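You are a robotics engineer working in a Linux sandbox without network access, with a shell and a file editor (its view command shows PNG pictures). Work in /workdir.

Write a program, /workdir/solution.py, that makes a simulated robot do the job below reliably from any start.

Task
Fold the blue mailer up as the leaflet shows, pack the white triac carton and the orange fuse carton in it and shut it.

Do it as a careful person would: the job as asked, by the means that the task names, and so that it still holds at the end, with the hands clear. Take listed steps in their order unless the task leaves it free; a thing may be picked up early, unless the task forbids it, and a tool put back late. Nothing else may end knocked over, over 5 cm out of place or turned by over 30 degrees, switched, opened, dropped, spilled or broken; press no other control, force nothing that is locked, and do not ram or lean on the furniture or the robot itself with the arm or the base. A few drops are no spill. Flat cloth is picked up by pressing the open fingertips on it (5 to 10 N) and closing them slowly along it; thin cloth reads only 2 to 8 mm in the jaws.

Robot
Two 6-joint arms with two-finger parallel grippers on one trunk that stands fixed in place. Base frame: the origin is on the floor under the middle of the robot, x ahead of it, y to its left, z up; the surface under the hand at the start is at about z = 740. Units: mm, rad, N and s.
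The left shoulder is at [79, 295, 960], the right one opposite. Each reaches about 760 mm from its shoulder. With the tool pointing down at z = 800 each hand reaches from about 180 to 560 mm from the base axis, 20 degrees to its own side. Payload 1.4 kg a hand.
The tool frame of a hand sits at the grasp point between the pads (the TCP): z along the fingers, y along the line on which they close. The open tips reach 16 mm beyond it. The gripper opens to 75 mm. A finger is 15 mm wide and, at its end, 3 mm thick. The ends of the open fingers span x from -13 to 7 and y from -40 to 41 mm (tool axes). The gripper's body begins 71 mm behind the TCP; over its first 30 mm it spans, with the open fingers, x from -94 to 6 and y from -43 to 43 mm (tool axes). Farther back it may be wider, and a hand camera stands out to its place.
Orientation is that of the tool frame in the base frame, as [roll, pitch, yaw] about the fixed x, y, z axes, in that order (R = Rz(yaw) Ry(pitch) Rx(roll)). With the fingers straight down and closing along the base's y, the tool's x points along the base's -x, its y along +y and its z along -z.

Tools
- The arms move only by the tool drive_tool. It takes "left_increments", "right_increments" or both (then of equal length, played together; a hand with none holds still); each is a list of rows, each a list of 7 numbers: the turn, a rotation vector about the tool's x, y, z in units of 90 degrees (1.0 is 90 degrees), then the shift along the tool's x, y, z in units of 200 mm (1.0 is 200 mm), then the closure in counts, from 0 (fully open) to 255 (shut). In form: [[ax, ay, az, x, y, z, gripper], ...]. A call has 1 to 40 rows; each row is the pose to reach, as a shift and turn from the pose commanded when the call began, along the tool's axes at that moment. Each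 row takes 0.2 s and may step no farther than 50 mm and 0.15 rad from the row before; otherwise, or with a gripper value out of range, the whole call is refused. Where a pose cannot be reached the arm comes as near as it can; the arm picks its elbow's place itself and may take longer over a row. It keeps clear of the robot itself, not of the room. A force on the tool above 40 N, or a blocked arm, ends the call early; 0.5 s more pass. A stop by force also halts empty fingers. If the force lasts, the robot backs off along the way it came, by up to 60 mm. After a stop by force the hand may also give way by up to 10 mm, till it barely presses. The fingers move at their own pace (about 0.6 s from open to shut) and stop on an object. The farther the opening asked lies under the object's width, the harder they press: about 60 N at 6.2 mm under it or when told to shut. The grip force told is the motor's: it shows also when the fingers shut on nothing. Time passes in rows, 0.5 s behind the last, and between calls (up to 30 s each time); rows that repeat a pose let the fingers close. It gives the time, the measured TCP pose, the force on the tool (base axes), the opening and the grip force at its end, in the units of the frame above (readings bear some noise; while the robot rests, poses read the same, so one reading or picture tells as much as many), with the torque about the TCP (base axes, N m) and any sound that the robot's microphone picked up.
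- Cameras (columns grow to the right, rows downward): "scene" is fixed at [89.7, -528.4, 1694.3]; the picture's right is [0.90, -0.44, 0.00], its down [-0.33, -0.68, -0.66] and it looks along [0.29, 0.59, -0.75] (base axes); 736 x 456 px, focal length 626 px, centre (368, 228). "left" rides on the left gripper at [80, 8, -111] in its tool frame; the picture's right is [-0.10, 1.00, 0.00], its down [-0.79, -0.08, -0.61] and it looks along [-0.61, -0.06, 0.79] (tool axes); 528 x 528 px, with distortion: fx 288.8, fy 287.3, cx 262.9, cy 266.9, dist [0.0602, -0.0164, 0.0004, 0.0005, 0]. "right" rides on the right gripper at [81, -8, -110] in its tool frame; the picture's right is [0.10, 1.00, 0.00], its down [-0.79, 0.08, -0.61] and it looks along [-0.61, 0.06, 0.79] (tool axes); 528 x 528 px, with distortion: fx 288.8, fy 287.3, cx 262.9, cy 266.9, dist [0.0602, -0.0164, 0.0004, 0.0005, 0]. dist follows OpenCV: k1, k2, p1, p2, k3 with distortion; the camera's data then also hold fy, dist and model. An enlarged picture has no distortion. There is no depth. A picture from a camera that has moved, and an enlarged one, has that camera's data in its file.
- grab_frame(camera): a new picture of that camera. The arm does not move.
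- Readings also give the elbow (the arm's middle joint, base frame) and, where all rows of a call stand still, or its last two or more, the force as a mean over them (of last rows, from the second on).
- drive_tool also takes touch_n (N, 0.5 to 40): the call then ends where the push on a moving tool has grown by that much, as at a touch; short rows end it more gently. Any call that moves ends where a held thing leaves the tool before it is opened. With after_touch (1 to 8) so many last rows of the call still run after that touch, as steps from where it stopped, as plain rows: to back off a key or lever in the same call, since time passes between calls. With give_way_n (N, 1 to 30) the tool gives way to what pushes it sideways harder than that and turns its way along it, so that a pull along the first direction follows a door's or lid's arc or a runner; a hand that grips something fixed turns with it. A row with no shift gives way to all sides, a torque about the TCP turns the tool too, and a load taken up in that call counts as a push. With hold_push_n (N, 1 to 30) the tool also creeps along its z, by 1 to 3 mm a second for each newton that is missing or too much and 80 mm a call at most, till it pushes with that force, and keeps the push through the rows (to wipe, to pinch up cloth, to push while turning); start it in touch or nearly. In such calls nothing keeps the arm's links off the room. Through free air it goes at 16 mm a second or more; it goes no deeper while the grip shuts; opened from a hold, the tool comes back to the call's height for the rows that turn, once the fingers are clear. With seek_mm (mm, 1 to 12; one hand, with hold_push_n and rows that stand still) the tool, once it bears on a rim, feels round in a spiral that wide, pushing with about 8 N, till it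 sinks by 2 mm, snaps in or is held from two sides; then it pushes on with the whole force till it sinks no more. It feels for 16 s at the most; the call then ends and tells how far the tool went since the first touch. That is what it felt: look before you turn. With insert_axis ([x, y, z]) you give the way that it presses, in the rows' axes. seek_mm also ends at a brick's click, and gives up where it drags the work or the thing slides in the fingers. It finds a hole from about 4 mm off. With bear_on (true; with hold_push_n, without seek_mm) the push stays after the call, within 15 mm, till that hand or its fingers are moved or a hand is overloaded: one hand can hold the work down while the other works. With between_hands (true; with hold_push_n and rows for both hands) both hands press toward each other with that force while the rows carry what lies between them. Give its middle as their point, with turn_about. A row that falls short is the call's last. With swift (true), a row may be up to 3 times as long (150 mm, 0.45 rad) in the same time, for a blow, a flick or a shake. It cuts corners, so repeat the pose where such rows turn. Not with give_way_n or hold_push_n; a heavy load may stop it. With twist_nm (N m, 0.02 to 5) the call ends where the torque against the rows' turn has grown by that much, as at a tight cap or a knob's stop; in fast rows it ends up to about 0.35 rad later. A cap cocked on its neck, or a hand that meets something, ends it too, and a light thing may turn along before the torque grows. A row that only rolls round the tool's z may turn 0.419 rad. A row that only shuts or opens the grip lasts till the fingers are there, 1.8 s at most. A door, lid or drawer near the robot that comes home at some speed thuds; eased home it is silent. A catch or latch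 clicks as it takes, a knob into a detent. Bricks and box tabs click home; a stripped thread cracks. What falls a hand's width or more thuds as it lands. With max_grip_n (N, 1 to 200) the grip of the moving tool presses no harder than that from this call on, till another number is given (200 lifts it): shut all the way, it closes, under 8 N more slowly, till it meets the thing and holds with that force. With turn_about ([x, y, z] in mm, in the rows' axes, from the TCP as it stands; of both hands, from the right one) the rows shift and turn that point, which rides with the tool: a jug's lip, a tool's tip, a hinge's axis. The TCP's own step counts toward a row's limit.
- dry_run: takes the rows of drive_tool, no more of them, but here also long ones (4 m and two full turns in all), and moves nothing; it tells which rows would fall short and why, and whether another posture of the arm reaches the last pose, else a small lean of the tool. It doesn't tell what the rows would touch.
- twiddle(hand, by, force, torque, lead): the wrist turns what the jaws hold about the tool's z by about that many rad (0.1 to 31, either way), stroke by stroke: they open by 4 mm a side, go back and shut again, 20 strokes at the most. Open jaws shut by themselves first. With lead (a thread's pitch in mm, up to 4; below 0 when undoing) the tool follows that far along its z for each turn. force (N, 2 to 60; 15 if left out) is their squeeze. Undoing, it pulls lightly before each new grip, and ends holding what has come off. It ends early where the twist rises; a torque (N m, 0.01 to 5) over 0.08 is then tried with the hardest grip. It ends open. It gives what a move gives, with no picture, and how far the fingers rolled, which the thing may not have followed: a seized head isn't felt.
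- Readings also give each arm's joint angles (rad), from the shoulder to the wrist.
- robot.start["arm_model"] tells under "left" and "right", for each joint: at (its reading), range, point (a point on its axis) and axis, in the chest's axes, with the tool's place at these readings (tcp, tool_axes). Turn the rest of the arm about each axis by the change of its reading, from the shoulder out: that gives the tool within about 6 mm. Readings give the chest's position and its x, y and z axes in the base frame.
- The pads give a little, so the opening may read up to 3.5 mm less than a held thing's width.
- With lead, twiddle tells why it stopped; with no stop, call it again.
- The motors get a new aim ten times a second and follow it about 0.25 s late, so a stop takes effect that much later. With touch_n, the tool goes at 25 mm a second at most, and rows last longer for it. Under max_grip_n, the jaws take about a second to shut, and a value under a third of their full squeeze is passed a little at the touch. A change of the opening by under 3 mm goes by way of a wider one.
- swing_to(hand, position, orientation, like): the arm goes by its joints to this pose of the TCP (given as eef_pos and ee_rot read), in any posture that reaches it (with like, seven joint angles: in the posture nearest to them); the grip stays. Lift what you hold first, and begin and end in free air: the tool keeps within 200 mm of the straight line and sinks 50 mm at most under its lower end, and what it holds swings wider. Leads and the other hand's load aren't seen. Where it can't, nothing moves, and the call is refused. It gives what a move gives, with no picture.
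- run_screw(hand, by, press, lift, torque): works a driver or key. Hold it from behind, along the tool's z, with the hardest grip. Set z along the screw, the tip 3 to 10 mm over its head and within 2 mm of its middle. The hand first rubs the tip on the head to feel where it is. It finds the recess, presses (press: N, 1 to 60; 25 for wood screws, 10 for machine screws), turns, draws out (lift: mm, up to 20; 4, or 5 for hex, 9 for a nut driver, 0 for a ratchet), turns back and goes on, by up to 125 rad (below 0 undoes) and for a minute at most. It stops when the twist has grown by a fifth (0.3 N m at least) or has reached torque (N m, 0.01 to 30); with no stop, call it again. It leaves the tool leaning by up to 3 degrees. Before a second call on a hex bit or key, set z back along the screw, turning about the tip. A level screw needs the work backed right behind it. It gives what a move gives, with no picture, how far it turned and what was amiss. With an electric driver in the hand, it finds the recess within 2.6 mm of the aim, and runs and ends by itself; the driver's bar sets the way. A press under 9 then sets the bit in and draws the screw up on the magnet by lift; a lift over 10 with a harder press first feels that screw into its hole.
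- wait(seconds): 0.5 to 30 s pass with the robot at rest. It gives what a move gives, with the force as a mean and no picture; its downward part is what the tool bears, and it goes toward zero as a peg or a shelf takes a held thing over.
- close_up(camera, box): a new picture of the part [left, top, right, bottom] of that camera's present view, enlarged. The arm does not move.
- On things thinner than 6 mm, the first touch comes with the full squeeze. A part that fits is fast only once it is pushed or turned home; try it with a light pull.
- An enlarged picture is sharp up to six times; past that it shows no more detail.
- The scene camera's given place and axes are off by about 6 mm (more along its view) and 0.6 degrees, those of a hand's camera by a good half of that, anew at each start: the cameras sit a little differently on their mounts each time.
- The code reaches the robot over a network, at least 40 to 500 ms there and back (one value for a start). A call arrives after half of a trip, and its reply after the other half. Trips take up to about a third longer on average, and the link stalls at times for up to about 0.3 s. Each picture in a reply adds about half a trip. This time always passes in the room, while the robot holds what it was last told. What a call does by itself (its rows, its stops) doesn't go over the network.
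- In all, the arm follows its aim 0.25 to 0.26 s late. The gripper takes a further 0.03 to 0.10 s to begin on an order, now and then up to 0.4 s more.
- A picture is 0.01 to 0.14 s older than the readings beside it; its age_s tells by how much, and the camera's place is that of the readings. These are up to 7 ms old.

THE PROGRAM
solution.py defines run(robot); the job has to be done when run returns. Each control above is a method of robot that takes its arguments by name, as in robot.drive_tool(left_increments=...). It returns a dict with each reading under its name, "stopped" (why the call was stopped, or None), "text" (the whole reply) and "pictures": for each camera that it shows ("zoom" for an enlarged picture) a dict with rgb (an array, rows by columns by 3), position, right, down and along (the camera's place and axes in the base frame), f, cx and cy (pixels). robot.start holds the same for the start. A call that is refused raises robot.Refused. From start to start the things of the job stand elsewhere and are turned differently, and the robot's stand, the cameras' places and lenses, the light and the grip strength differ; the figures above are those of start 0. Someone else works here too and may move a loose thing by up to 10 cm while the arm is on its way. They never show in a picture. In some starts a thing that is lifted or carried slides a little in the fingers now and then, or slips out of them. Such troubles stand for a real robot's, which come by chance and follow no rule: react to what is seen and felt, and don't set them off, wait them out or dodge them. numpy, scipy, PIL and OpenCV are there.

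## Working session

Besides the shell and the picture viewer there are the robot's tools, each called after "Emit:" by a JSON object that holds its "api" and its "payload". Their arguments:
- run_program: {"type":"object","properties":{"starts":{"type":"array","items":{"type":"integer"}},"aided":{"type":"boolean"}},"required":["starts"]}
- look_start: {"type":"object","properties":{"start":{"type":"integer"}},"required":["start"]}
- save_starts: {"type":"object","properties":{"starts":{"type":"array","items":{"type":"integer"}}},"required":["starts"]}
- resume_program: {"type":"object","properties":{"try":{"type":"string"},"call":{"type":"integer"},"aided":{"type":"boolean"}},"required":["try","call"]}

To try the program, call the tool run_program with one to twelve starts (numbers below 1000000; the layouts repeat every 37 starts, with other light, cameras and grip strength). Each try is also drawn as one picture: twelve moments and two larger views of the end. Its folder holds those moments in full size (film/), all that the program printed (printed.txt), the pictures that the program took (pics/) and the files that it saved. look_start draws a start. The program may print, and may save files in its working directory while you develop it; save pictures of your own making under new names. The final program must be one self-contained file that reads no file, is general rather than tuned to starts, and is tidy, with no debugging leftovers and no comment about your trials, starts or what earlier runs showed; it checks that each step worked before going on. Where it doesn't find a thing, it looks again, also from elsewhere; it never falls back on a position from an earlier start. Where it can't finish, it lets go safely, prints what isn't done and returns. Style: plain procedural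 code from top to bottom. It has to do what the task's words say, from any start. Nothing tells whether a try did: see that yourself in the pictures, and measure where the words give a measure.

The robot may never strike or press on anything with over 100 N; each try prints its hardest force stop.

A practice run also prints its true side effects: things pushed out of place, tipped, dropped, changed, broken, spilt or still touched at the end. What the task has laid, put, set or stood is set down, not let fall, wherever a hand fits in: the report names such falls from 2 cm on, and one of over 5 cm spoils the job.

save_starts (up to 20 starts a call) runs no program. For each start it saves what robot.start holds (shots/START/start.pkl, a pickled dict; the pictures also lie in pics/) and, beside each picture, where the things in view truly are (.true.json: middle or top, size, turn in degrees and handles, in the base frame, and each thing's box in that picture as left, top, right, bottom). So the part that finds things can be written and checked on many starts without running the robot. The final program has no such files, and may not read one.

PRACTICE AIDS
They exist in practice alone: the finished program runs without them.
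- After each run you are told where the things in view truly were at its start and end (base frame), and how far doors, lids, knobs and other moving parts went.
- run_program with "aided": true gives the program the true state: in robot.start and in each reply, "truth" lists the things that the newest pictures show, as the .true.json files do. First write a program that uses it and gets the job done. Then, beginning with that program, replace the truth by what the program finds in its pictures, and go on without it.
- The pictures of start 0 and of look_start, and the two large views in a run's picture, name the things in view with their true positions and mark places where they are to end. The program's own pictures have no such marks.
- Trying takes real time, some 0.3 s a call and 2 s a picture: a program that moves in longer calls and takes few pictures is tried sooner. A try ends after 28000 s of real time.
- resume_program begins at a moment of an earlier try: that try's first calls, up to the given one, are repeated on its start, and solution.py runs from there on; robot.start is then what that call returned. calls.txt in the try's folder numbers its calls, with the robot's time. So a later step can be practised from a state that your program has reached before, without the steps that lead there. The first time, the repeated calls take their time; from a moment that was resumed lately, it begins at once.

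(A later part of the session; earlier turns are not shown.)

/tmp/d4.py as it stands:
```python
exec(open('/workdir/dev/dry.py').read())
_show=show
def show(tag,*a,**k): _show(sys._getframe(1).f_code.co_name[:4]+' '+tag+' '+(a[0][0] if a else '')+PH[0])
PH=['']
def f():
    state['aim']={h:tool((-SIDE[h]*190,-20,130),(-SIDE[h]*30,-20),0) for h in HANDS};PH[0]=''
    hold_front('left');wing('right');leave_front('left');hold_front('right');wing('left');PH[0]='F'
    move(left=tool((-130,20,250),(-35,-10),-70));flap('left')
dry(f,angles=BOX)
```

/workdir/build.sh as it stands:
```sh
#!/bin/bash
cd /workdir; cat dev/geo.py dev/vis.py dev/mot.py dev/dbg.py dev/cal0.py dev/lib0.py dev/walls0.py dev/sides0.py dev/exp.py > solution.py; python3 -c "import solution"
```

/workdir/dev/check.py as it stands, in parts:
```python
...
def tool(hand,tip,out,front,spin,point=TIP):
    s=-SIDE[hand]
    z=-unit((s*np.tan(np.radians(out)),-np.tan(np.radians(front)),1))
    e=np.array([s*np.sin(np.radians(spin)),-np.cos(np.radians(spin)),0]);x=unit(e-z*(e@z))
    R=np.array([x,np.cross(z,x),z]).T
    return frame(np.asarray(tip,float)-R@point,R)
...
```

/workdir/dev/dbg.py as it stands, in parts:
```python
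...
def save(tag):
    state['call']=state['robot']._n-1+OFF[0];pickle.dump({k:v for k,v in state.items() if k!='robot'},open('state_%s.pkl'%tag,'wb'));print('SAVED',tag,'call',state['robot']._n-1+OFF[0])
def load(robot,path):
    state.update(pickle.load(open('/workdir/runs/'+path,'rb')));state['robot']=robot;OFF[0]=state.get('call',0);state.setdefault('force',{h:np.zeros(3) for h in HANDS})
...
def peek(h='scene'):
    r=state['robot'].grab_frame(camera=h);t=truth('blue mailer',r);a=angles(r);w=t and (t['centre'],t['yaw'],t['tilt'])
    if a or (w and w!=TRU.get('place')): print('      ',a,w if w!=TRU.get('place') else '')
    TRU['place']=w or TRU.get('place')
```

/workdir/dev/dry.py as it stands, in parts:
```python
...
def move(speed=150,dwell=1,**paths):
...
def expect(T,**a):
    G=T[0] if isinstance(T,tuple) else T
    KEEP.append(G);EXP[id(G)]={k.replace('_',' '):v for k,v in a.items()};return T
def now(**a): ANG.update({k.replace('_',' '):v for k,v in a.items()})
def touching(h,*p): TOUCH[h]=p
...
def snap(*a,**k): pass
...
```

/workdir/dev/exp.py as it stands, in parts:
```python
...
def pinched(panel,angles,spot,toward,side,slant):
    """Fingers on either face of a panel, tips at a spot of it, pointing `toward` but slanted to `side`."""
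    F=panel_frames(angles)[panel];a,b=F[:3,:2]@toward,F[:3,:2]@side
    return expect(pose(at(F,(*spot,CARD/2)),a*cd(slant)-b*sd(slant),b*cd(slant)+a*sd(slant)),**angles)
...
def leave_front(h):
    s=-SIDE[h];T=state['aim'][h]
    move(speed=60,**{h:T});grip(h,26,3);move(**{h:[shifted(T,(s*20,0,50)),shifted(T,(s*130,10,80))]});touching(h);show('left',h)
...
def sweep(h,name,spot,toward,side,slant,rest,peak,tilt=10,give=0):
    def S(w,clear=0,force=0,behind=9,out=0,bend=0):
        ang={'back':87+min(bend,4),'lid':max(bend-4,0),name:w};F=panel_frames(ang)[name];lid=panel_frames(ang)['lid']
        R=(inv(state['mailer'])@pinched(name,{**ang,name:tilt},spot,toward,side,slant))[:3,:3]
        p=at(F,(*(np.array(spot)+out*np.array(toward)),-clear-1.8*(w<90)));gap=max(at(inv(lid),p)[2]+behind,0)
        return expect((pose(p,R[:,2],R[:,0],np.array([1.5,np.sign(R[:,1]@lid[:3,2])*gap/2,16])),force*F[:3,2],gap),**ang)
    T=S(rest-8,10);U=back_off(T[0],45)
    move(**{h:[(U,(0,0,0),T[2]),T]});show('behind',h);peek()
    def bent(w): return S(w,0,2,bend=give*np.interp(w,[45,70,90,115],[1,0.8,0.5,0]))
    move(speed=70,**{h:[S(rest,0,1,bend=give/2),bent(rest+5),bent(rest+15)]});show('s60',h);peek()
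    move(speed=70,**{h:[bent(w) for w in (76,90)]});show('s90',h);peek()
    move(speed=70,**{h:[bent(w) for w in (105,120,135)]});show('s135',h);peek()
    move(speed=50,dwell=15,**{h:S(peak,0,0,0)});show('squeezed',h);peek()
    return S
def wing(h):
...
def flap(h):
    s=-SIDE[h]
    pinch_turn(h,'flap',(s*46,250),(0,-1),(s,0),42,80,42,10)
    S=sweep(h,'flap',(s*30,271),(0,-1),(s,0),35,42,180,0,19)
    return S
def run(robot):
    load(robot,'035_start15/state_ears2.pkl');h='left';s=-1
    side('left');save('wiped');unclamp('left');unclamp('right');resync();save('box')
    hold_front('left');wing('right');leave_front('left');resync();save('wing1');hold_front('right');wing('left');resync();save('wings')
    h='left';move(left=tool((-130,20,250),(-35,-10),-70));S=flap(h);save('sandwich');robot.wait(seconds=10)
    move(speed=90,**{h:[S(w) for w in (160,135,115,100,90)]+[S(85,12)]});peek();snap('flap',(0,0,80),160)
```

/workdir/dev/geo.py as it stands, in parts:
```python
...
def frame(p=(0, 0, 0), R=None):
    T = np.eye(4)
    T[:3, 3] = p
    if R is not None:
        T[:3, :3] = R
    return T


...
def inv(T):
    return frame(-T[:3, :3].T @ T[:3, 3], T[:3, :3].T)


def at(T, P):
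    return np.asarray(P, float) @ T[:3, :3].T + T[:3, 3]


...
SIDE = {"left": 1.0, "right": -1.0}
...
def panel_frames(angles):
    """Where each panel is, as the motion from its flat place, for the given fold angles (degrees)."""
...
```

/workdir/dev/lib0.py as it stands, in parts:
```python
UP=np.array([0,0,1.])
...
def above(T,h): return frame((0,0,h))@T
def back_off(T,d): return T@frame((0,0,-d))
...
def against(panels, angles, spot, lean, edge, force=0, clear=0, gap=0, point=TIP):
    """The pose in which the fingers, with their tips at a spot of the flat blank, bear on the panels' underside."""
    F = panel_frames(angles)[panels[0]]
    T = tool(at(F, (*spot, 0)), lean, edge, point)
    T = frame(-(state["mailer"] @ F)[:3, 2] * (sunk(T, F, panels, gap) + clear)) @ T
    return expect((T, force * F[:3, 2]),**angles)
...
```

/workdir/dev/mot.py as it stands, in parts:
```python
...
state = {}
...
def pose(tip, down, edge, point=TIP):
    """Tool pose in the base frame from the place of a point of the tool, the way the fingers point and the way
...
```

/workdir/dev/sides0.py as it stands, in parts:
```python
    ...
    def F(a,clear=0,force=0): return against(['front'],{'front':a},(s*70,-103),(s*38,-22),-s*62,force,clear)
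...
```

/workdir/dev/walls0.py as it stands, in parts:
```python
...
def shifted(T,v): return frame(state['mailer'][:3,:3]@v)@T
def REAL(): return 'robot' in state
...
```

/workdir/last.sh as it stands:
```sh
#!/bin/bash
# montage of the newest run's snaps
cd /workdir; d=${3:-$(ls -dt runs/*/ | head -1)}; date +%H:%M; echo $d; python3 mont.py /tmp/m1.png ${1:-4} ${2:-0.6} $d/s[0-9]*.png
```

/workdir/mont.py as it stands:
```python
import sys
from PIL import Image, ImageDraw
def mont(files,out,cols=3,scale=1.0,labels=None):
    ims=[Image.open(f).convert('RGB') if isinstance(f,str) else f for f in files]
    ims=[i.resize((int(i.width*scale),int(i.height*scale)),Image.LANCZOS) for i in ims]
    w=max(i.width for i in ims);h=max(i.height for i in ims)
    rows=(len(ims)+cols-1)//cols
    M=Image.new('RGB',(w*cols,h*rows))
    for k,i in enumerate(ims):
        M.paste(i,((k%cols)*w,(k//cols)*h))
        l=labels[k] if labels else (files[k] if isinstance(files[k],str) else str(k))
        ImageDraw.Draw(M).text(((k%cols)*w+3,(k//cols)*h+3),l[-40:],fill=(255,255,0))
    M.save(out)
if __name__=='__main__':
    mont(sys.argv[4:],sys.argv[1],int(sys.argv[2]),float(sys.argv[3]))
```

View /tmp/m1.png

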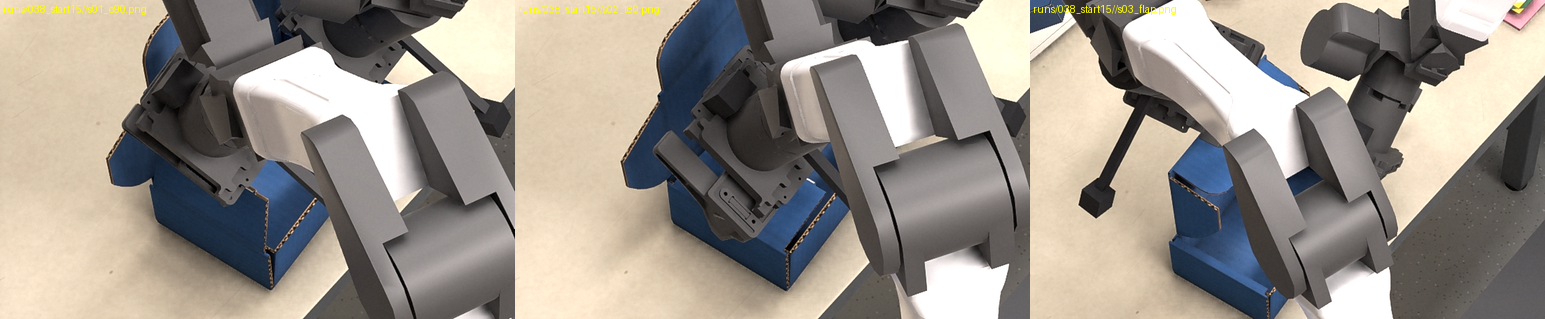

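```bash
cd /workdir; python3 - <<'E'
s=open('dev/exp.py').read()
i=s.index('def run(robot)')
s=s[:i]+'''def shut(h='left',o='right',TO=70):
    s=-SIDE[h];G=inv(state['mailer']@panel_frames({'back':87})['lid'])@state['aim'][h];touching(h,'lid','flap')
    def C(a,force):
        ang={'back':min(87+a,91),'lid':max(a-4,0),'flap':172};return expect((state['mailer']@panel_frames(ang)['lid']@G,-UP*force),**ang)
    move(speed=60,**{h:C(0,6)});leave_front(o)
    move(speed=80,**{h:[C(a,f) for a,f in ((8,8),(18,9),(28,9))]});show('l24',h);peek()
    move(speed=80,**{h:[C(a,f) for a,f in ((38,8),(48,6),(58,4))]});show('l54',h);peek()
    move(speed=80,**{h:[C(a,f) for a,f in ((66,3),(TO+4,2))]});show('l70',h);peek()
    state['gap'][o]=0;touching(o,'lid')
    def P(a,clear=0,force=0): return against(['lid'],{'back':91,'lid':a},(-s*62,196),(-s*42,5),-s*70,force,clear)
    T=P(TO,8)[0]
    move(**{o:[shifted(T,(-s*60,0,50)),shifted(T,(-s*10,0,20))]});move(speed=50,**{o:P(TO,0,2.5)});show('on',o);peek()
    T=C(TO+4,0)[0];F=(state['mailer']@panel_frames({'back':91,'lid':TO})['lid'])[:3]
    move(speed=50,**{h:(T,(0,0,0),18)});move(speed=60,**{h:[frame(F[:,1]*58)@T]});now(flap=105);show('out',h);peek()
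    touching(h);move(**{h:[shifted(state['aim'][h],(s*50,0,40)),tool((s*190,-20,150),(s*30,-20),s*30)]});show('away',h);peek();save('tucked')
    move(speed=50,**{o:[P(80,0,3),P(86,0,4)]});show('p86',o);peek()
    move(speed=50,**{o:[P(89,0,12)]});show('p90',o);peek()
    if REAL(): state['robot'].wait(seconds=5)
    move(speed=40,**{o:[P(89,0,0),P(85,0,0)]});show('up',o);peek();move(speed=60,**{o:[P(60,0,0),P(30,10,0)]});peek();show('end',o)
def run(robot):
    load(robot,'038_start15/state_sandwich.pkl');shut();snap('shut',(0,0,60),140)
'''
open('dev/exp.py','w').write(s)
s=open('/tmp/d4.py').read()
s=s.replace("flap('left')","flap('left');PH[0]='S';shut()")
open('/tmp/d4.py','w').write(s)
E
./build.sh; python3 /tmp/d4.py | grep -E "S "
```

```text
leav left rS r:finger-Rinner 10  r:finger-Rtop 10  r:finger-Rfrontear 14  r:finger-Router 15
shut l24 lS  l:finger-Lwing 16  l:rails-flap 19  l:rails-lid 20  l:rails-Lwing 27
shut l54 lS  l:q2 4  l:finger-Lwing 16  l:rails-flap 19  l:rails-lid 20
shut l70 lS  l:q3 -75  l:wrist-guard 2  l:finger-Lwing 16  l:finger-front 17
shut on rS   l:q3 -75  l:wrist-guard 2  r:finger-flap 4  r:finger-Rwing 11
shut out lS  l:q3 -144  arms -22  l:wrist-guard -18  l:rails-guard -4
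shut away lS l:q3 -184  l:wrist-guard -162  l:q1 -162  l:wrist-table -67
shut p86 rS  r:finger-Rwing 11  r:finger-Rinner 17  r:finger-Rtop 17  r:finger-Router 22
shut p90 rS  r:finger-Rwing 11  r:finger-Rtop 14  r:finger-Rinner 14  r:finger-Router 19
shut up rS   r:finger-Rwing 11  r:finger-Rtop 14  r:finger-Rinner 14  r:finger-Router 19
shut end rS  r:finger-Rwing 12  r:finger-flap 23  r:finger-Rtop 43  r:finger-Rinner 43
dry end S    
```

```bash
cd /workdir; python3 - <<'E'
s=open('dev/exp.py').read()
i=s.index('def shut(')
s=s[:i]+'''def shut(h='left',o='right'):
    s=-SIDE[h];G=inv(state['mailer']@panel_frames({'back':87})['lid'])@state['aim'][h];touching(h,'lid','flap')
    def C(a,force):
        ang={'back':min(87+a,91),'lid':max(a-4,0),'flap':172};return expect((state['mailer']@panel_frames(ang)['lid']@G,-UP*force),**ang)
    move(speed=60,**{h:C(0,6)});leave_front(o)
    move(speed=80,**{h:[C(a,f) for a,f in ((8,8),(18,9),(28,9))]});show('l24',h);peek()
    move(speed=80,**{h:[C(a,f) for a,f in ((38,8),(46,6),(54,4))]});show('l50',h);peek()
    def V(a,lean,f,force=1.5,gap=None,slant=35):
        ang={'back':91,'lid':a,'flap':f};F=panel_frames(ang);n=F['lid'][:3,2]
        R=(inv(state['mailer'])@pinched('lid',{'back':90,'lid':lean},(0,0),(0,-1),(s,0),slant))[:3,:3]
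        across=R[:,1]*np.sign(R[:,1]@n);p=at(F['lid'],(s*32,192,0));m=F['flap'][:3,2]
        gap=(at(F['flap'],(0,250,0))-p)@m/(across@m) if gap is None else gap
        return expect((pose(p,R[:,2],R[:,0],np.array([7,-np.sign(R[:,1]@n)*gap/2,16])),force*n,gap),**ang)
    move(speed=50,**{h:[V(52,48,160,2),V(58,45,145),V(64,40,130),V(70,35,118)]});show('l70',h);peek();snap('l70',(0,0,60),140);save('l70')
    move(speed=70,**{h:[V(71,20,104,gap=46),V(72,8,104,gap=75,slant=20)]});show('l72',h);peek()
    move(speed=50,**{h:[V(80,3,104,2,75,15),V(87,0,104,3,75,15)]});show('l87',h);peek()
    move(speed=50,**{h:[V(89,0,104,12,75,15)]});show('l90',h);peek()
    if REAL(): state['robot'].wait(seconds=5)
    move(speed=40,**{h:[V(89,0,104,0,75,15),V(82,0,104,0,75,15)]});show('up',h);peek()
    move(speed=60,**{h:[V(70,0,104,0,75,15)]});peek();move(**{h:above(state['aim'][h],70)});peek();show('end',h)
def run(robot):
    load(robot,'038_start15/state_sandwich.pkl');shut();snap('shut',(0,0,60),140)
'''
open('dev/exp.py','w').write(s)
E
./build.sh; python3 /tmp/d4.py | grep -E "S "
```

```text
leav left rS r:finger-Rinner 10  r:finger-Rtop 10  r:finger-Rfrontear 14  r:finger-Router 15
shut l24 lS  l:finger-Lwing 16  l:rails-flap 19  l:rails-lid 20  l:rails-Lwing 27
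shut l50 lS  l:q2 11  l:finger-Lwing 16  l:rails-flap 19  l:rails-lid 20
shut l70 lS  l:finger-front 10  l:q2 11  l:finger-Lwing 24  l:rails-flap 29
shut l72 lS  l:finger-front 9  l:finger-Lwing 37  l:q2 42  l:rails-lid 43
shut l87 lS  l:finger-front 32  arms 44  r:q2 69  l:q2 78
shut l90 lS  l:finger-front 32  arms 46  r:q2 69  l:q2 82
shut up lS   l:finger-front 32  arms 44  r:q2 69  l:q2 82
shut end lS  l:finger-front 38  arms 42  l:q3 56  r:q2 69
dry end S    
```

Emit:
{"api": "resume_program", "payload": {"try": "038_start15", "call": 304, "aided": true}}

```text
start 15: the program ran to its end; ended at 526 s after 25 calls; force stops 0; side effects: none; picture: runs/039_start15/film.png
truly, at the start (base frame, mm): blue mailer middle [395.0, 89.0, 741.0], turned -86.0 degrees; white triac carton middle [431.0, -225.0, 749.0], turned -122.0 degrees; blue mailer inside top [399.0, 89.0, 743.0], turned -86.0 degrees; orange fuse carton middle [676.0, -140.0, 749.0], turned 146.0 degrees; blue mailer front wall middle [309.0, 82.0, 741.0], turned to -0.0 degrees (shut 90.0, open 0.0); scrap tray middle [385.0, -505.0, 751.0], turned -90.0 degrees; blue mailer left front ear middle [302.0, 197.0, 741.0], turned to -0.0 degrees (shut 90.0, open 0.0); blue mailer right front ear middle [318.0, -32.0, 741.0], turned to -0.0 degrees (shut 90.0, open 0.0); blue mailer left outer wall middle [387.0, 212.0, 741.0], turned to -0.0 degrees (shut 90.0, open 0.0); blue mailer right outer wall middle [404.0, -35.0, 741.0], turned to -0.0 degrees (shut 90.0, open 0.0); blue mailer left wall top middle [384.0, 246.0, 741.0], turned to 0.0 degrees (shut 90.0, open 0.0); blue mailer back wall middle [482.0, 95.0, 741.0], turned to -0.0 degrees (shut 90.0, open 0.0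); cartridge fuse middle [419.0, -680.0, 751.0], turned -90.0 degrees; blue mailer right wall top middle [407.0, -69.0, 741.0], turned to 0.0 degrees (shut 90.0, open 0.0); blue mailer left back ear middle [473.0, 209.0, 741.0], turned to 0.0 degrees (shut 90.0, open 0.0); fuse rest middle [440.0, -680.0, 745.0], turned -90.0 degrees
truly, at the end (base frame, mm): blue mailer middle [376.0, 76.0, 741.0], turned -73.0 degrees; white triac carton middle [431.0, -225.0, 749.0], turned -122.0 degrees; blue mailer inside top [380.0, 77.0, 743.0], turned -73.0 degrees; orange fuse carton middle [676.0, -140.0, 749.0], turned 146.0 degrees; blue mailer tuck flap middle [332.0, 63.0, 838.0], turned to 103.0 degrees (shut 90.0, open 0.0); blue mailer lid middle [385.0, 78.0, 833.0], turned to 55.1 degrees (shut 90.0, open 0.0); blue mailer right lid wing middle [396.0, -3.0, 815.0], turned to 91.3 degrees (shut 90.0, open 0.0); blue mailer right wall top middle [401.0, -11.0, 803.0], turned to 82.8 degrees (shut 90.0, open 0.0); blue mailer left lid wing middle [349.0, 152.0, 815.0], turned to 93.5 degrees (shut 90.0, open 0.0); blue mailer right outer wall middle [402.0, -14.0, 772.0], turned to 89.6 degrees (shut 90.0, open 0.0); blue mailer right inner wall middle [400.0, -7.0, 773.0], turned to 96.5 degrees (shut 90.0, open 0.0); blue mailer left wall top middle [350.0, 162.0, 803.0], turned to 82.2 degrees (shut 90.0, open 0.0); blue mailer right back ear middle [431.0, -2.0, 770.0], turned to 89.5 degrees (shut 90.0, open 0.0); blue mailer left inner wall middle [351.0, 159.0, 773.0], turned to 97.1 degrees (shut 90.0, open 0.0); blue mailer front wall middle [320.0, 59.0, 772.0], turned to 87.6 degrees (shut 90.0, open 0.0); blue mailer left front ear middle [319.0, 153.0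, 772.0], turned to 89.5 degrees (shut 90.0, open 0.0)
truly, parts that move: blue mailer front wall turns from 90 (shut) to 0 (open) degrees: -0 at the start, -0 to 87.8 on the way, 87.6 at the end; blue mailer left front ear turns from 90 (shut) to 0 (open) degrees: -0 at the start, -0 to 90 on the way, 89.5 at the end; blue mailer right front ear turns from 90 (shut) to 0 (open) degrees: -0 at the start, -0 to 89.6 on the way, 89.5 at the end; blue mailer left outer wall turns from 90 (shut) to 0 (open) degrees: -0 at the start, -0 to 90.4 on the way, 89.6 at the end; blue mailer right outer wall turns from 90 (shut) to 0 (open) degrees: -0 at the start, -0 to 90 on the way, 89.6 at the end; blue mailer left wall top turns from 90 (shut) to 0 (open) degrees: 0 at the start, 0 to 98.8 on the way, 82.2 at the end; blue mailer back wall turns from 90 (shut) to 0 (open) degrees: -0 at the start, -0 to 91.3 on the way, 91.3 at the end; blue mailer right wall top turns from 90 (shut) to 0 (open) degrees: 0 at the start, 0 to 82.8 on the way, 82.8 at the end
left #308  r tip [158.4 -49.4 108.4] off [ 0.4 -1.2 -1.5] F [-0.4  0.5 -0.4] gap 26.0 back=90 LbackE=90 Linner=97 Lwing=94 Louter=90 Ltop=82 lid=4 RfrontE=90 Rinner=96 Rwing=91 Router=90 Rtop=83 flap=172
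l24 #309  l tip [-28.3  23.6 130.5] off [ 1.7 -3.3  6.1] F [  1.5   2.7 -13.1] gap 6.2 LfrontE=90 lid=29
        ([409.0, 81.0, 743.0], -83.0, 2)
l50 #311  l tip [-26.5   3.1 107.1] off [3.5 0.1 1.4] F [-2.3 -2.3 -2.3] gap 6.2 front=88 lid=54
        ([418.0, 80.0, 741.0], -83.0, 0)
l70 #313  l tip [-25.9 -23.8  87.9] off [1.6 7.3 7.5] F [ 0.1 -1.3 -2.6] gap 29.1 lid=64
        ([406.0, 81.0, 741.0], -80.0, 0)
  snap l70 lid=62 ([407.0, 81.0, 741.0], -80.0, 0)
SAVED l70 call 315
l72 #316  l tip [-25.1 -46.8  84.6] off [1.7 5.1 1.8] F [-0.4 -1.8 -0.2] gap 74.8 lid=53
       flap=108 ([379.0, 76.0, 741.0], -74.0, 0)
l87 #318  l tip [-24.6 -48.6  74.1] off [2.1 7.  5.3] F [ 0.2 -0.9 -4.6] gap 74.8 lid=73 flap=103
        ([379.0, 75.0, 741.0], -74.0, 0)
l90 #320  l tip [-25.3 -50.9  64.4] off [ 1.4  4.8 -1.8] F [ -0.4  -0.7 -10.1] gap 74.8 lid=90
up #323  l tip [-24.4 -49.6  77.9] off [2.3 5.4 2.7] F [-0.4 -0.6 -0.2] gap 74.8 lid=70
        ([378.0, 75.0, 741.0], -74.0, 0)
       lid=55 ([376.0, 76.0, 741.0], -73.0, 0)
       RbackE=90 
end #328  l tip [-27.2 -50.7 159. ] off [-0.5  0.5 -1.1] F [-0.2 -0.3  1.1] gap 74.8 
  snap shut  ([376.0, 76.0, 741.0], -73.0, 0)
```

```bash
cd /workdir; ./last.sh 2 0.9; python3 - <<'E'
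from PIL import Image
import glob
print(glob.glob('/workdir/shots/*/pics/*scene*.png')[:2], glob.glob('/workdir/pics/*')[:10])
E
```

```text
20:39
runs/039_start15/
['/workdir/shots/3/pics/000_scene.png', '/workdir/shots/8/pics/000_scene.png'] []
```

View /tmp/m1.png

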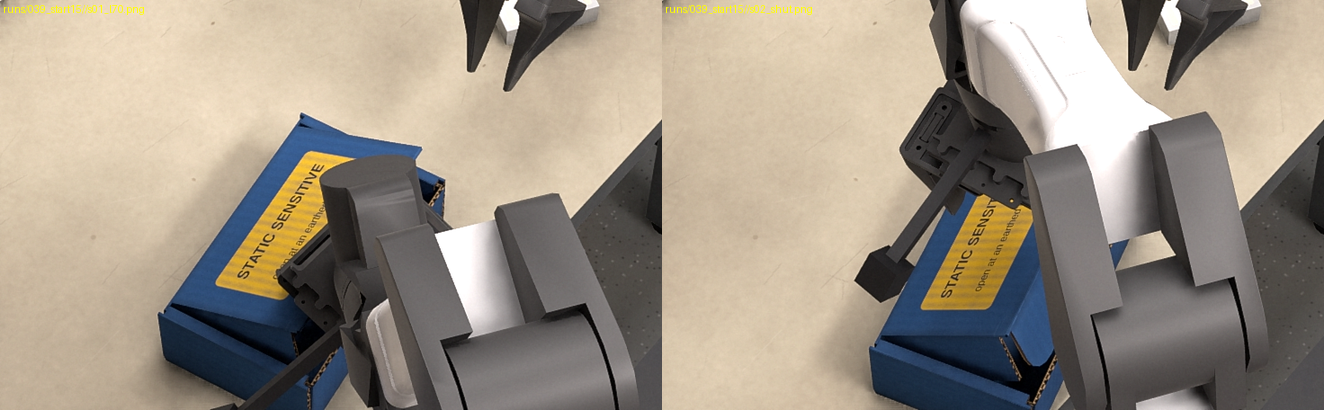

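```bash
cd /workdir; python3 - <<'E'
s=open('dev/exp.py').read()
s=s.replace("""    move(speed=70,**{h:[bent(w) for w in (105,120,135)]});show('s135',h);peek()
    move(speed=50,dwell=15,**{h:S(peak,0,0,0)});show('squeezed',h);peek()
""","""    move(speed=70,**{h:[bent(w) for w in np.linspace(90,min(peak,135),4)[1:]]});show('s135',h);peek()
    if peak>135: move(speed=50,dwell=15,**{h:S(peak,0,0,0)});show('squeezed',h);peek()
""").replace("35,42,180,0,19","35,42,120,0,19")
i=s.index('def shut(')
s=s[:i]+'''def shut(h='left',o='right'):
    s=-SIDE[h];touching(h,'lid','flap')
    def V(a,lean,f,force=(1.5,0),gap=None,slant=35,r=84):
        ang={'back':min(91,87+a),'lid':max(a-4,0),'flap':f};F=panel_frames(ang);n=F['lid'][:3,2]
        R=(inv(state['mailer'])@pinched('lid',{'back':90,'lid':lean},(0,0),(0,-1),(s,0),slant))[:3,:3]
        across=R[:,1]*np.sign(R[:,1]@n);p=at(F['lid'],(s*32,118.4+r,0));m=F['flap'][:3,2]
        gap=(at(F['flap'],(0,250,0))-p)@m/(across@m) if gap is None else gap
        return expect((pose(p,R[:,2],R[:,0],np.array([7,-np.sign(R[:,1]@n)*gap/2,16])),force[0]*n-force[1]*F['lid'][:3,1],gap),**ang)
    move(speed=40,**{h:V(2,-5,125,(0,2))});show('V',h);peek();leave_front(o);save('V')
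    for a,lean,force in ((10,0,(1.5,3.5)),(18,6,(3.5,5.5)),(28,14,(5.3,7)),(38,20,(4.5,5.5)),(48,26,(3,3)),(58,32,(2,1))):
        move(speed=60,**{h:V(a,lean,125,force)});show('l%d'%a,h);peek()
    move(speed=50,**{h:[V(68,36,120,(2,0)),V(76,40,116,(2.2,0))]});show('l72',h);peek();snap('l72',(0,0,60),140);save('l72')
    state['gap'][o]=0;touching(o,'lid')
    def P(a,clear=0,force=0): return against(['lid'],{'back':91,'lid':a},(-s*60,198),(-s*35,0),-s*70,force,clear)
    T=P(68,8)[0]
    move(**{o:[shifted(T,(-s*60,0,50)),shifted(T,(-s*10,0,20))]});move(speed=50,**{o:P(77,0,2.5)});show('on',o);peek()
    T=back_off(state['aim'][h],45);now(flap=100)
    move(speed=80,**{h:[T,shifted(T,(s*100,0,20))]});touching(h);show('away',h);peek();save('tucked')
    move(speed=50,**{o:[P(86,0,4)]});show('p86',o);peek()
    move(speed=50,**{o:[P(89,0,10)]});show('p90',o);peek()
    if REAL(): state['robot'].wait(seconds=5)
    move(speed=40,**{o:[P(89,0,0),P(85,0,0)]});show('up',o);peek();move(speed=60,**{o:[P(70,0,0),P(40,10,0)]});peek();show('end',o)
def run(robot):
    load(robot,'038_start15/state_wings.pkl');move(left=tool((-130,20,250),(-35,-10),-70));flap('left');shut();robot.wait(seconds=20);snap('shut',(0,0,60),140)
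'''
open('dev/exp.py','w').write(s)
E
./build.sh; python3 /tmp/d4.py | grep -E "S "
```

```text
shut V lS    r:finger-Rtop 11  r:finger-Rinner 11  r:finger-Rfrontear 14  r:finger-Router 15
leav left rS r:finger-Rinner 10  r:finger-Rtop 10  r:finger-Rfrontear 14  r:finger-Router 15
shut l10 lS  l:finger-Lwing 30  l:rails-flap 39  l:rails-lid 39  l:q3 61
shut l18 lS  l:finger-Lwing 30  l:rails-flap 39  l:rails-lid 40  r:q2 69
shut l28 lS  l:finger-Lwing 30  l:rails-flap 39  l:rails-lid 40  r:q2 69
shut l38 lS  l:finger-Lwing 30  l:rails-flap 40  l:rails-lid 40  l:q2 64
shut l48 lS  l:finger-Lwing 31  l:rails-flap 40  l:rails-lid 41  l:q2 47
shut l58 lS  l:q2 31  l:finger-Lwing 32  l:finger-front 40  l:rails-flap 41
shut l72 lS  l:q2 9  l:finger-front 11  l:finger-Lwing 33  l:rails-flap 43
shut on rS   arms 0  l:q2 9  l:finger-front 11  r:finger-Rwing 13
shut away lS l:q5 4  l:q2 6  arms 11  r:finger-Rwing 13
shut p86 rS  l:q5 4  r:finger-Rwing 13  l:q2 14  r:finger-Rinner 19
shut p90 rS  l:q5 4  r:finger-Rwing 13  l:q2 14  r:finger-Rinner 17
shut up rS   l:q5 4  r:finger-Rwing 13  l:q2 14  r:finger-Rinner 17
shut end rS  l:q5 4  l:q2 14  r:finger-Rwing 14  r:finger-flap 23
dry end S    
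```

Emit:
{"api": "resume_program", "payload": {"try": "038_start15", "call": 282, "aided": true}}

```text
start 15: the program ran to its end; ended at 554 s after 58 calls; force stops 0; side effects: none; picture: runs/040_start15/film.png
truly, at the start (base frame, mm): blue mailer middle [395.0, 89.0, 741.0], turned -86.0 degrees; white triac carton middle [431.0, -225.0, 749.0], turned -122.0 degrees; blue mailer inside top [399.0, 89.0, 743.0], turned -86.0 degrees; orange fuse carton middle [676.0, -140.0, 749.0], turned 146.0 degrees; blue mailer front wall middle [309.0, 82.0, 741.0], turned to -0.0 degrees (shut 90.0, open 0.0); scrap tray middle [385.0, -505.0, 751.0], turned -90.0 degrees; blue mailer left front ear middle [302.0, 197.0, 741.0], turned to -0.0 degrees (shut 90.0, open 0.0); blue mailer right front ear middle [318.0, -32.0, 741.0], turned to -0.0 degrees (shut 90.0, open 0.0); blue mailer left outer wall middle [387.0, 212.0, 741.0], turned to -0.0 degrees (shut 90.0, open 0.0); blue mailer right outer wall middle [404.0, -35.0, 741.0], turned to -0.0 degrees (shut 90.0, open 0.0); blue mailer left wall top middle [384.0, 246.0, 741.0], turned to 0.0 degrees (shut 90.0, open 0.0); blue mailer back wall middle [482.0, 95.0, 741.0], turned to -0.0 degrees (shut 90.0, open 0.0); cartridge fuse middle [419.0, -680.0, 751.0], turned -90.0 degrees; blue mailer right wall top middle [407.0, -69.0, 741.0], turned to 0.0 degrees (shut 90.0, open 0.0); blue mailer left back ear middle [473.0, 209.0, 741.0], turned to 0.0 degrees (shut 90.0, open 0.0); fuse rest middle [440.0, -680.0, 745.0], turned -90.0 degrees
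truly, at the end (base frame, mm): blue mailer middle [385.0, 85.0, 741.0], turned -85.0 degrees; white triac carton middle [431.0, -225.0, 749.0], turned -122.0 degrees; blue mailer inside top [389.0, 86.0, 743.0], turned -85.0 degrees; orange fuse carton middle [676.0, -140.0, 749.0], turned 146.0 degrees; blue mailer right wall top middle [393.0, -4.0, 803.0], turned to 82.8 degrees (shut 90.0, open 0.0); blue mailer right lid wing middle [389.0, 4.0, 786.0], turned to 91.3 degrees (shut 90.0, open 0.0); blue mailer left wall top middle [377.0, 175.0, 803.0], turned to 82.2 degrees (shut 90.0, open 0.0); blue mailer lid middle [385.0, 85.0, 808.0], turned to 82.9 degrees (shut 90.0, open 0.0); blue mailer right back ear middle [423.0, -2.0, 770.0], turned to 89.5 degrees (shut 90.0, open 0.0); blue mailer right inner wall middle [392.0, -1.0, 773.0], turned to 96.5 degrees (shut 90.0, open 0.0); blue mailer right outer wall middle [393.0, -8.0, 772.0], turned to 89.6 degrees (shut 90.0, open 0.0); blue mailer left front ear middle [344.0, 172.0, 772.0], turned to 89.5 degrees (shut 90.0, open 0.0); blue mailer left lid wing middle [375.0, 166.0, 786.0], turned to 93.5 degrees (shut 90.0, open 0.0); blue mailer left outer wall middle [377.0, 179.0, 772.0], turned to 89.6 degrees (shut 90.0, open 0.0); blue mailer left inner wall middle [377.0, 171.0, 773.0], turned to 97.1 degrees (shut 90.0, open 0.0); blue mailer right front ear middle [360.0, -7.0, 772.0], turned to 89.5 degrees (shut 90.0, open 0.0)
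truly, parts that move: blue mailer front wall turns from 90 (shut) to 0 (open) degrees: -0 at the start, -0 to 87.8 on the way, 87.6 at the end; blue mailer left front ear turns from 90 (shut) to 0 (open) degrees: -0 at the start, -0 to 90 on the way, 89.5 at the end; blue mailer right front ear turns from 90 (shut) to 0 (open) degrees: -0 at the start, -0 to 89.6 on the way, 89.5 at the end; blue mailer left outer wall turns from 90 (shut) to 0 (open) degrees: -0 at the start, -0 to 90.4 on the way, 89.6 at the end; blue mailer right outer wall turns from 90 (shut) to 0 (open) degrees: -0 at the start, -0 to 90 on the way, 89.6 at the end; blue mailer left wall top turns from 90 (shut) to 0 (open) degrees: 0 at the start, 0 to 98.8 on the way, 82.2 at the end; blue mailer back wall turns from 90 (shut) to 0 (open) degrees: -0 at the start, -0 to 91.3 on the way, 91.3 at the end; blue mailer right wall top turns from 90 (shut) to 0 (open) degrees: 0 at the start, 0 to 82.8 on the way, 82.8 at the end
F [ 0.4  1.9 -3.1] gap 47.9 lid=-2 flap=119
V #303  l tip [-29.   35.1 152.3] off [-1.5 -7.   0.2] F [ 0.5  1.  -3.5] gap 38.1 lid=1 flap=121
left #307  r tip [159.5 -51.2 106.6] off [ 1.6 -3.1 -3.3] F [-0.5  0.5 -0.4] gap 26.0 LbackE=90
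SAVED V call 307
l10 #308  l tip [-28.3  23.  145.8] off [-0.8 -6.  -4.2] F [-0.6 -0.8 -2.2] gap 33.9 Louter=90 lid=7 flap=128
        ([401.0, 82.0, 741.0], -83.0, 0)
l18 #310  l tip [-29.7   5.9 139. ] off [ -2.2 -12.   -7.2] F [-0.7 -1.4 -3.6] gap 36.7 lid=14
        ([394.0, 82.0, 741.0], -82.0, 0)
l28 #312  l tip [-30.5 -11.4 127.3] off [ -3.  -16.  -11.9] F [-1.5 -1.7 -4.7] gap 33.3 lid=28 flap=132
        ([391.0, 82.0, 741.0], -82.0, 0)
   NOTE stopped in row 3 (left hand): the held thing left the tool; the commanded pose is now the measured one ['stopped in row 3 (left hand): the held thing left the tool; the commanded pose is now the measured one']
l38 #315  l tip [-32.6 -16.5 121. ] off [-5.1 -9.4 -9.7] F [-0.2 -0.3 -5.3] gap 29.4 lid=34 flap=138
        ([388.0, 82.0, 741.0], -82.0, 0)
l48 #317  l tip [-31.8 -24.1 113.2] off [-4.3 -6.6 -7. ] F [ 0.6  0.7 -3.9] gap 29.7 lid=40
        ([387.0, 82.0, 741.0], -82.0, 0)
l58 #319  l tip [-30.3 -27.6 107.7] off [-2.8 -1.6 -0.3] F [ 2.5  2.5 -5.8] gap 25.8 lid=46 flap=145
        ([386.0, 81.0, 741.0], -81.0, 0)
l72 #321  l tip [-29.  -40.4  81.4] off [-1.5 -2.5 -0.8] F [ 3.3  4.2 -8. ] gap 27.7 lid=68
  snap l72  ([386.0, 81.0, 741.0], -81.0, 0)
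SAVED l72 call 323
   NOTE stopped in row 2 (left hand): the held thing left the tool; the commanded pose is now the measured one ['stopped in row 2 (left hand): the held thing left the tool; the commanded pose is now the measured one']
on #326  r tip [ 63.8 -27.8  84.7] off [ 3.8 -6.3  0.1] F [-0.7  0.1 -2.3] gap 0.0 lid=74
        ([384.0, 82.0, 741.0], -81.0, 0)
away #328  l tip [-155.3  -62.3  130.2] off [-2.  -0.7 -0.2] F [ 3.9  7.4 -7.4] gap 30.0 lid=72
       flap=101 ([385.0, 88.0, 741.0], -85.0, 0)
SAVED tucked call 329
p86 #330  r tip [ 60.2 -29.8  71.1] off [ 0.2 -6.  -1.2] F [ 0.3  0.4 -3.2] gap 0.0 lid=84 flap=94
p90 #332  r tip [ 64.1 -32.   61.6] off [ 4.1 -7.8 -6.4] F [ 0.2  0.3 -7.7] gap 0.0 lid=91 flap=89
        ([384.0, 84.0, 741.0], -85.0, 0)
up #335  r tip [ 61.  -26.3  72.5] off [ 1.  -2.7 -1.2] F [-0.2  0.3  0.3] gap 0.0 lid=84 flap=95
        ([385.0, 85.0, 741.0], -85.0, 0)
end #338  r tip [ 61.   15.6 139. ] off [1.  0.3 5.1] F [-0.5 -0.  -1. ] gap 0.0 
  snap shut  ([385.0, 85.0, 741.0], -85.0, 0)
```

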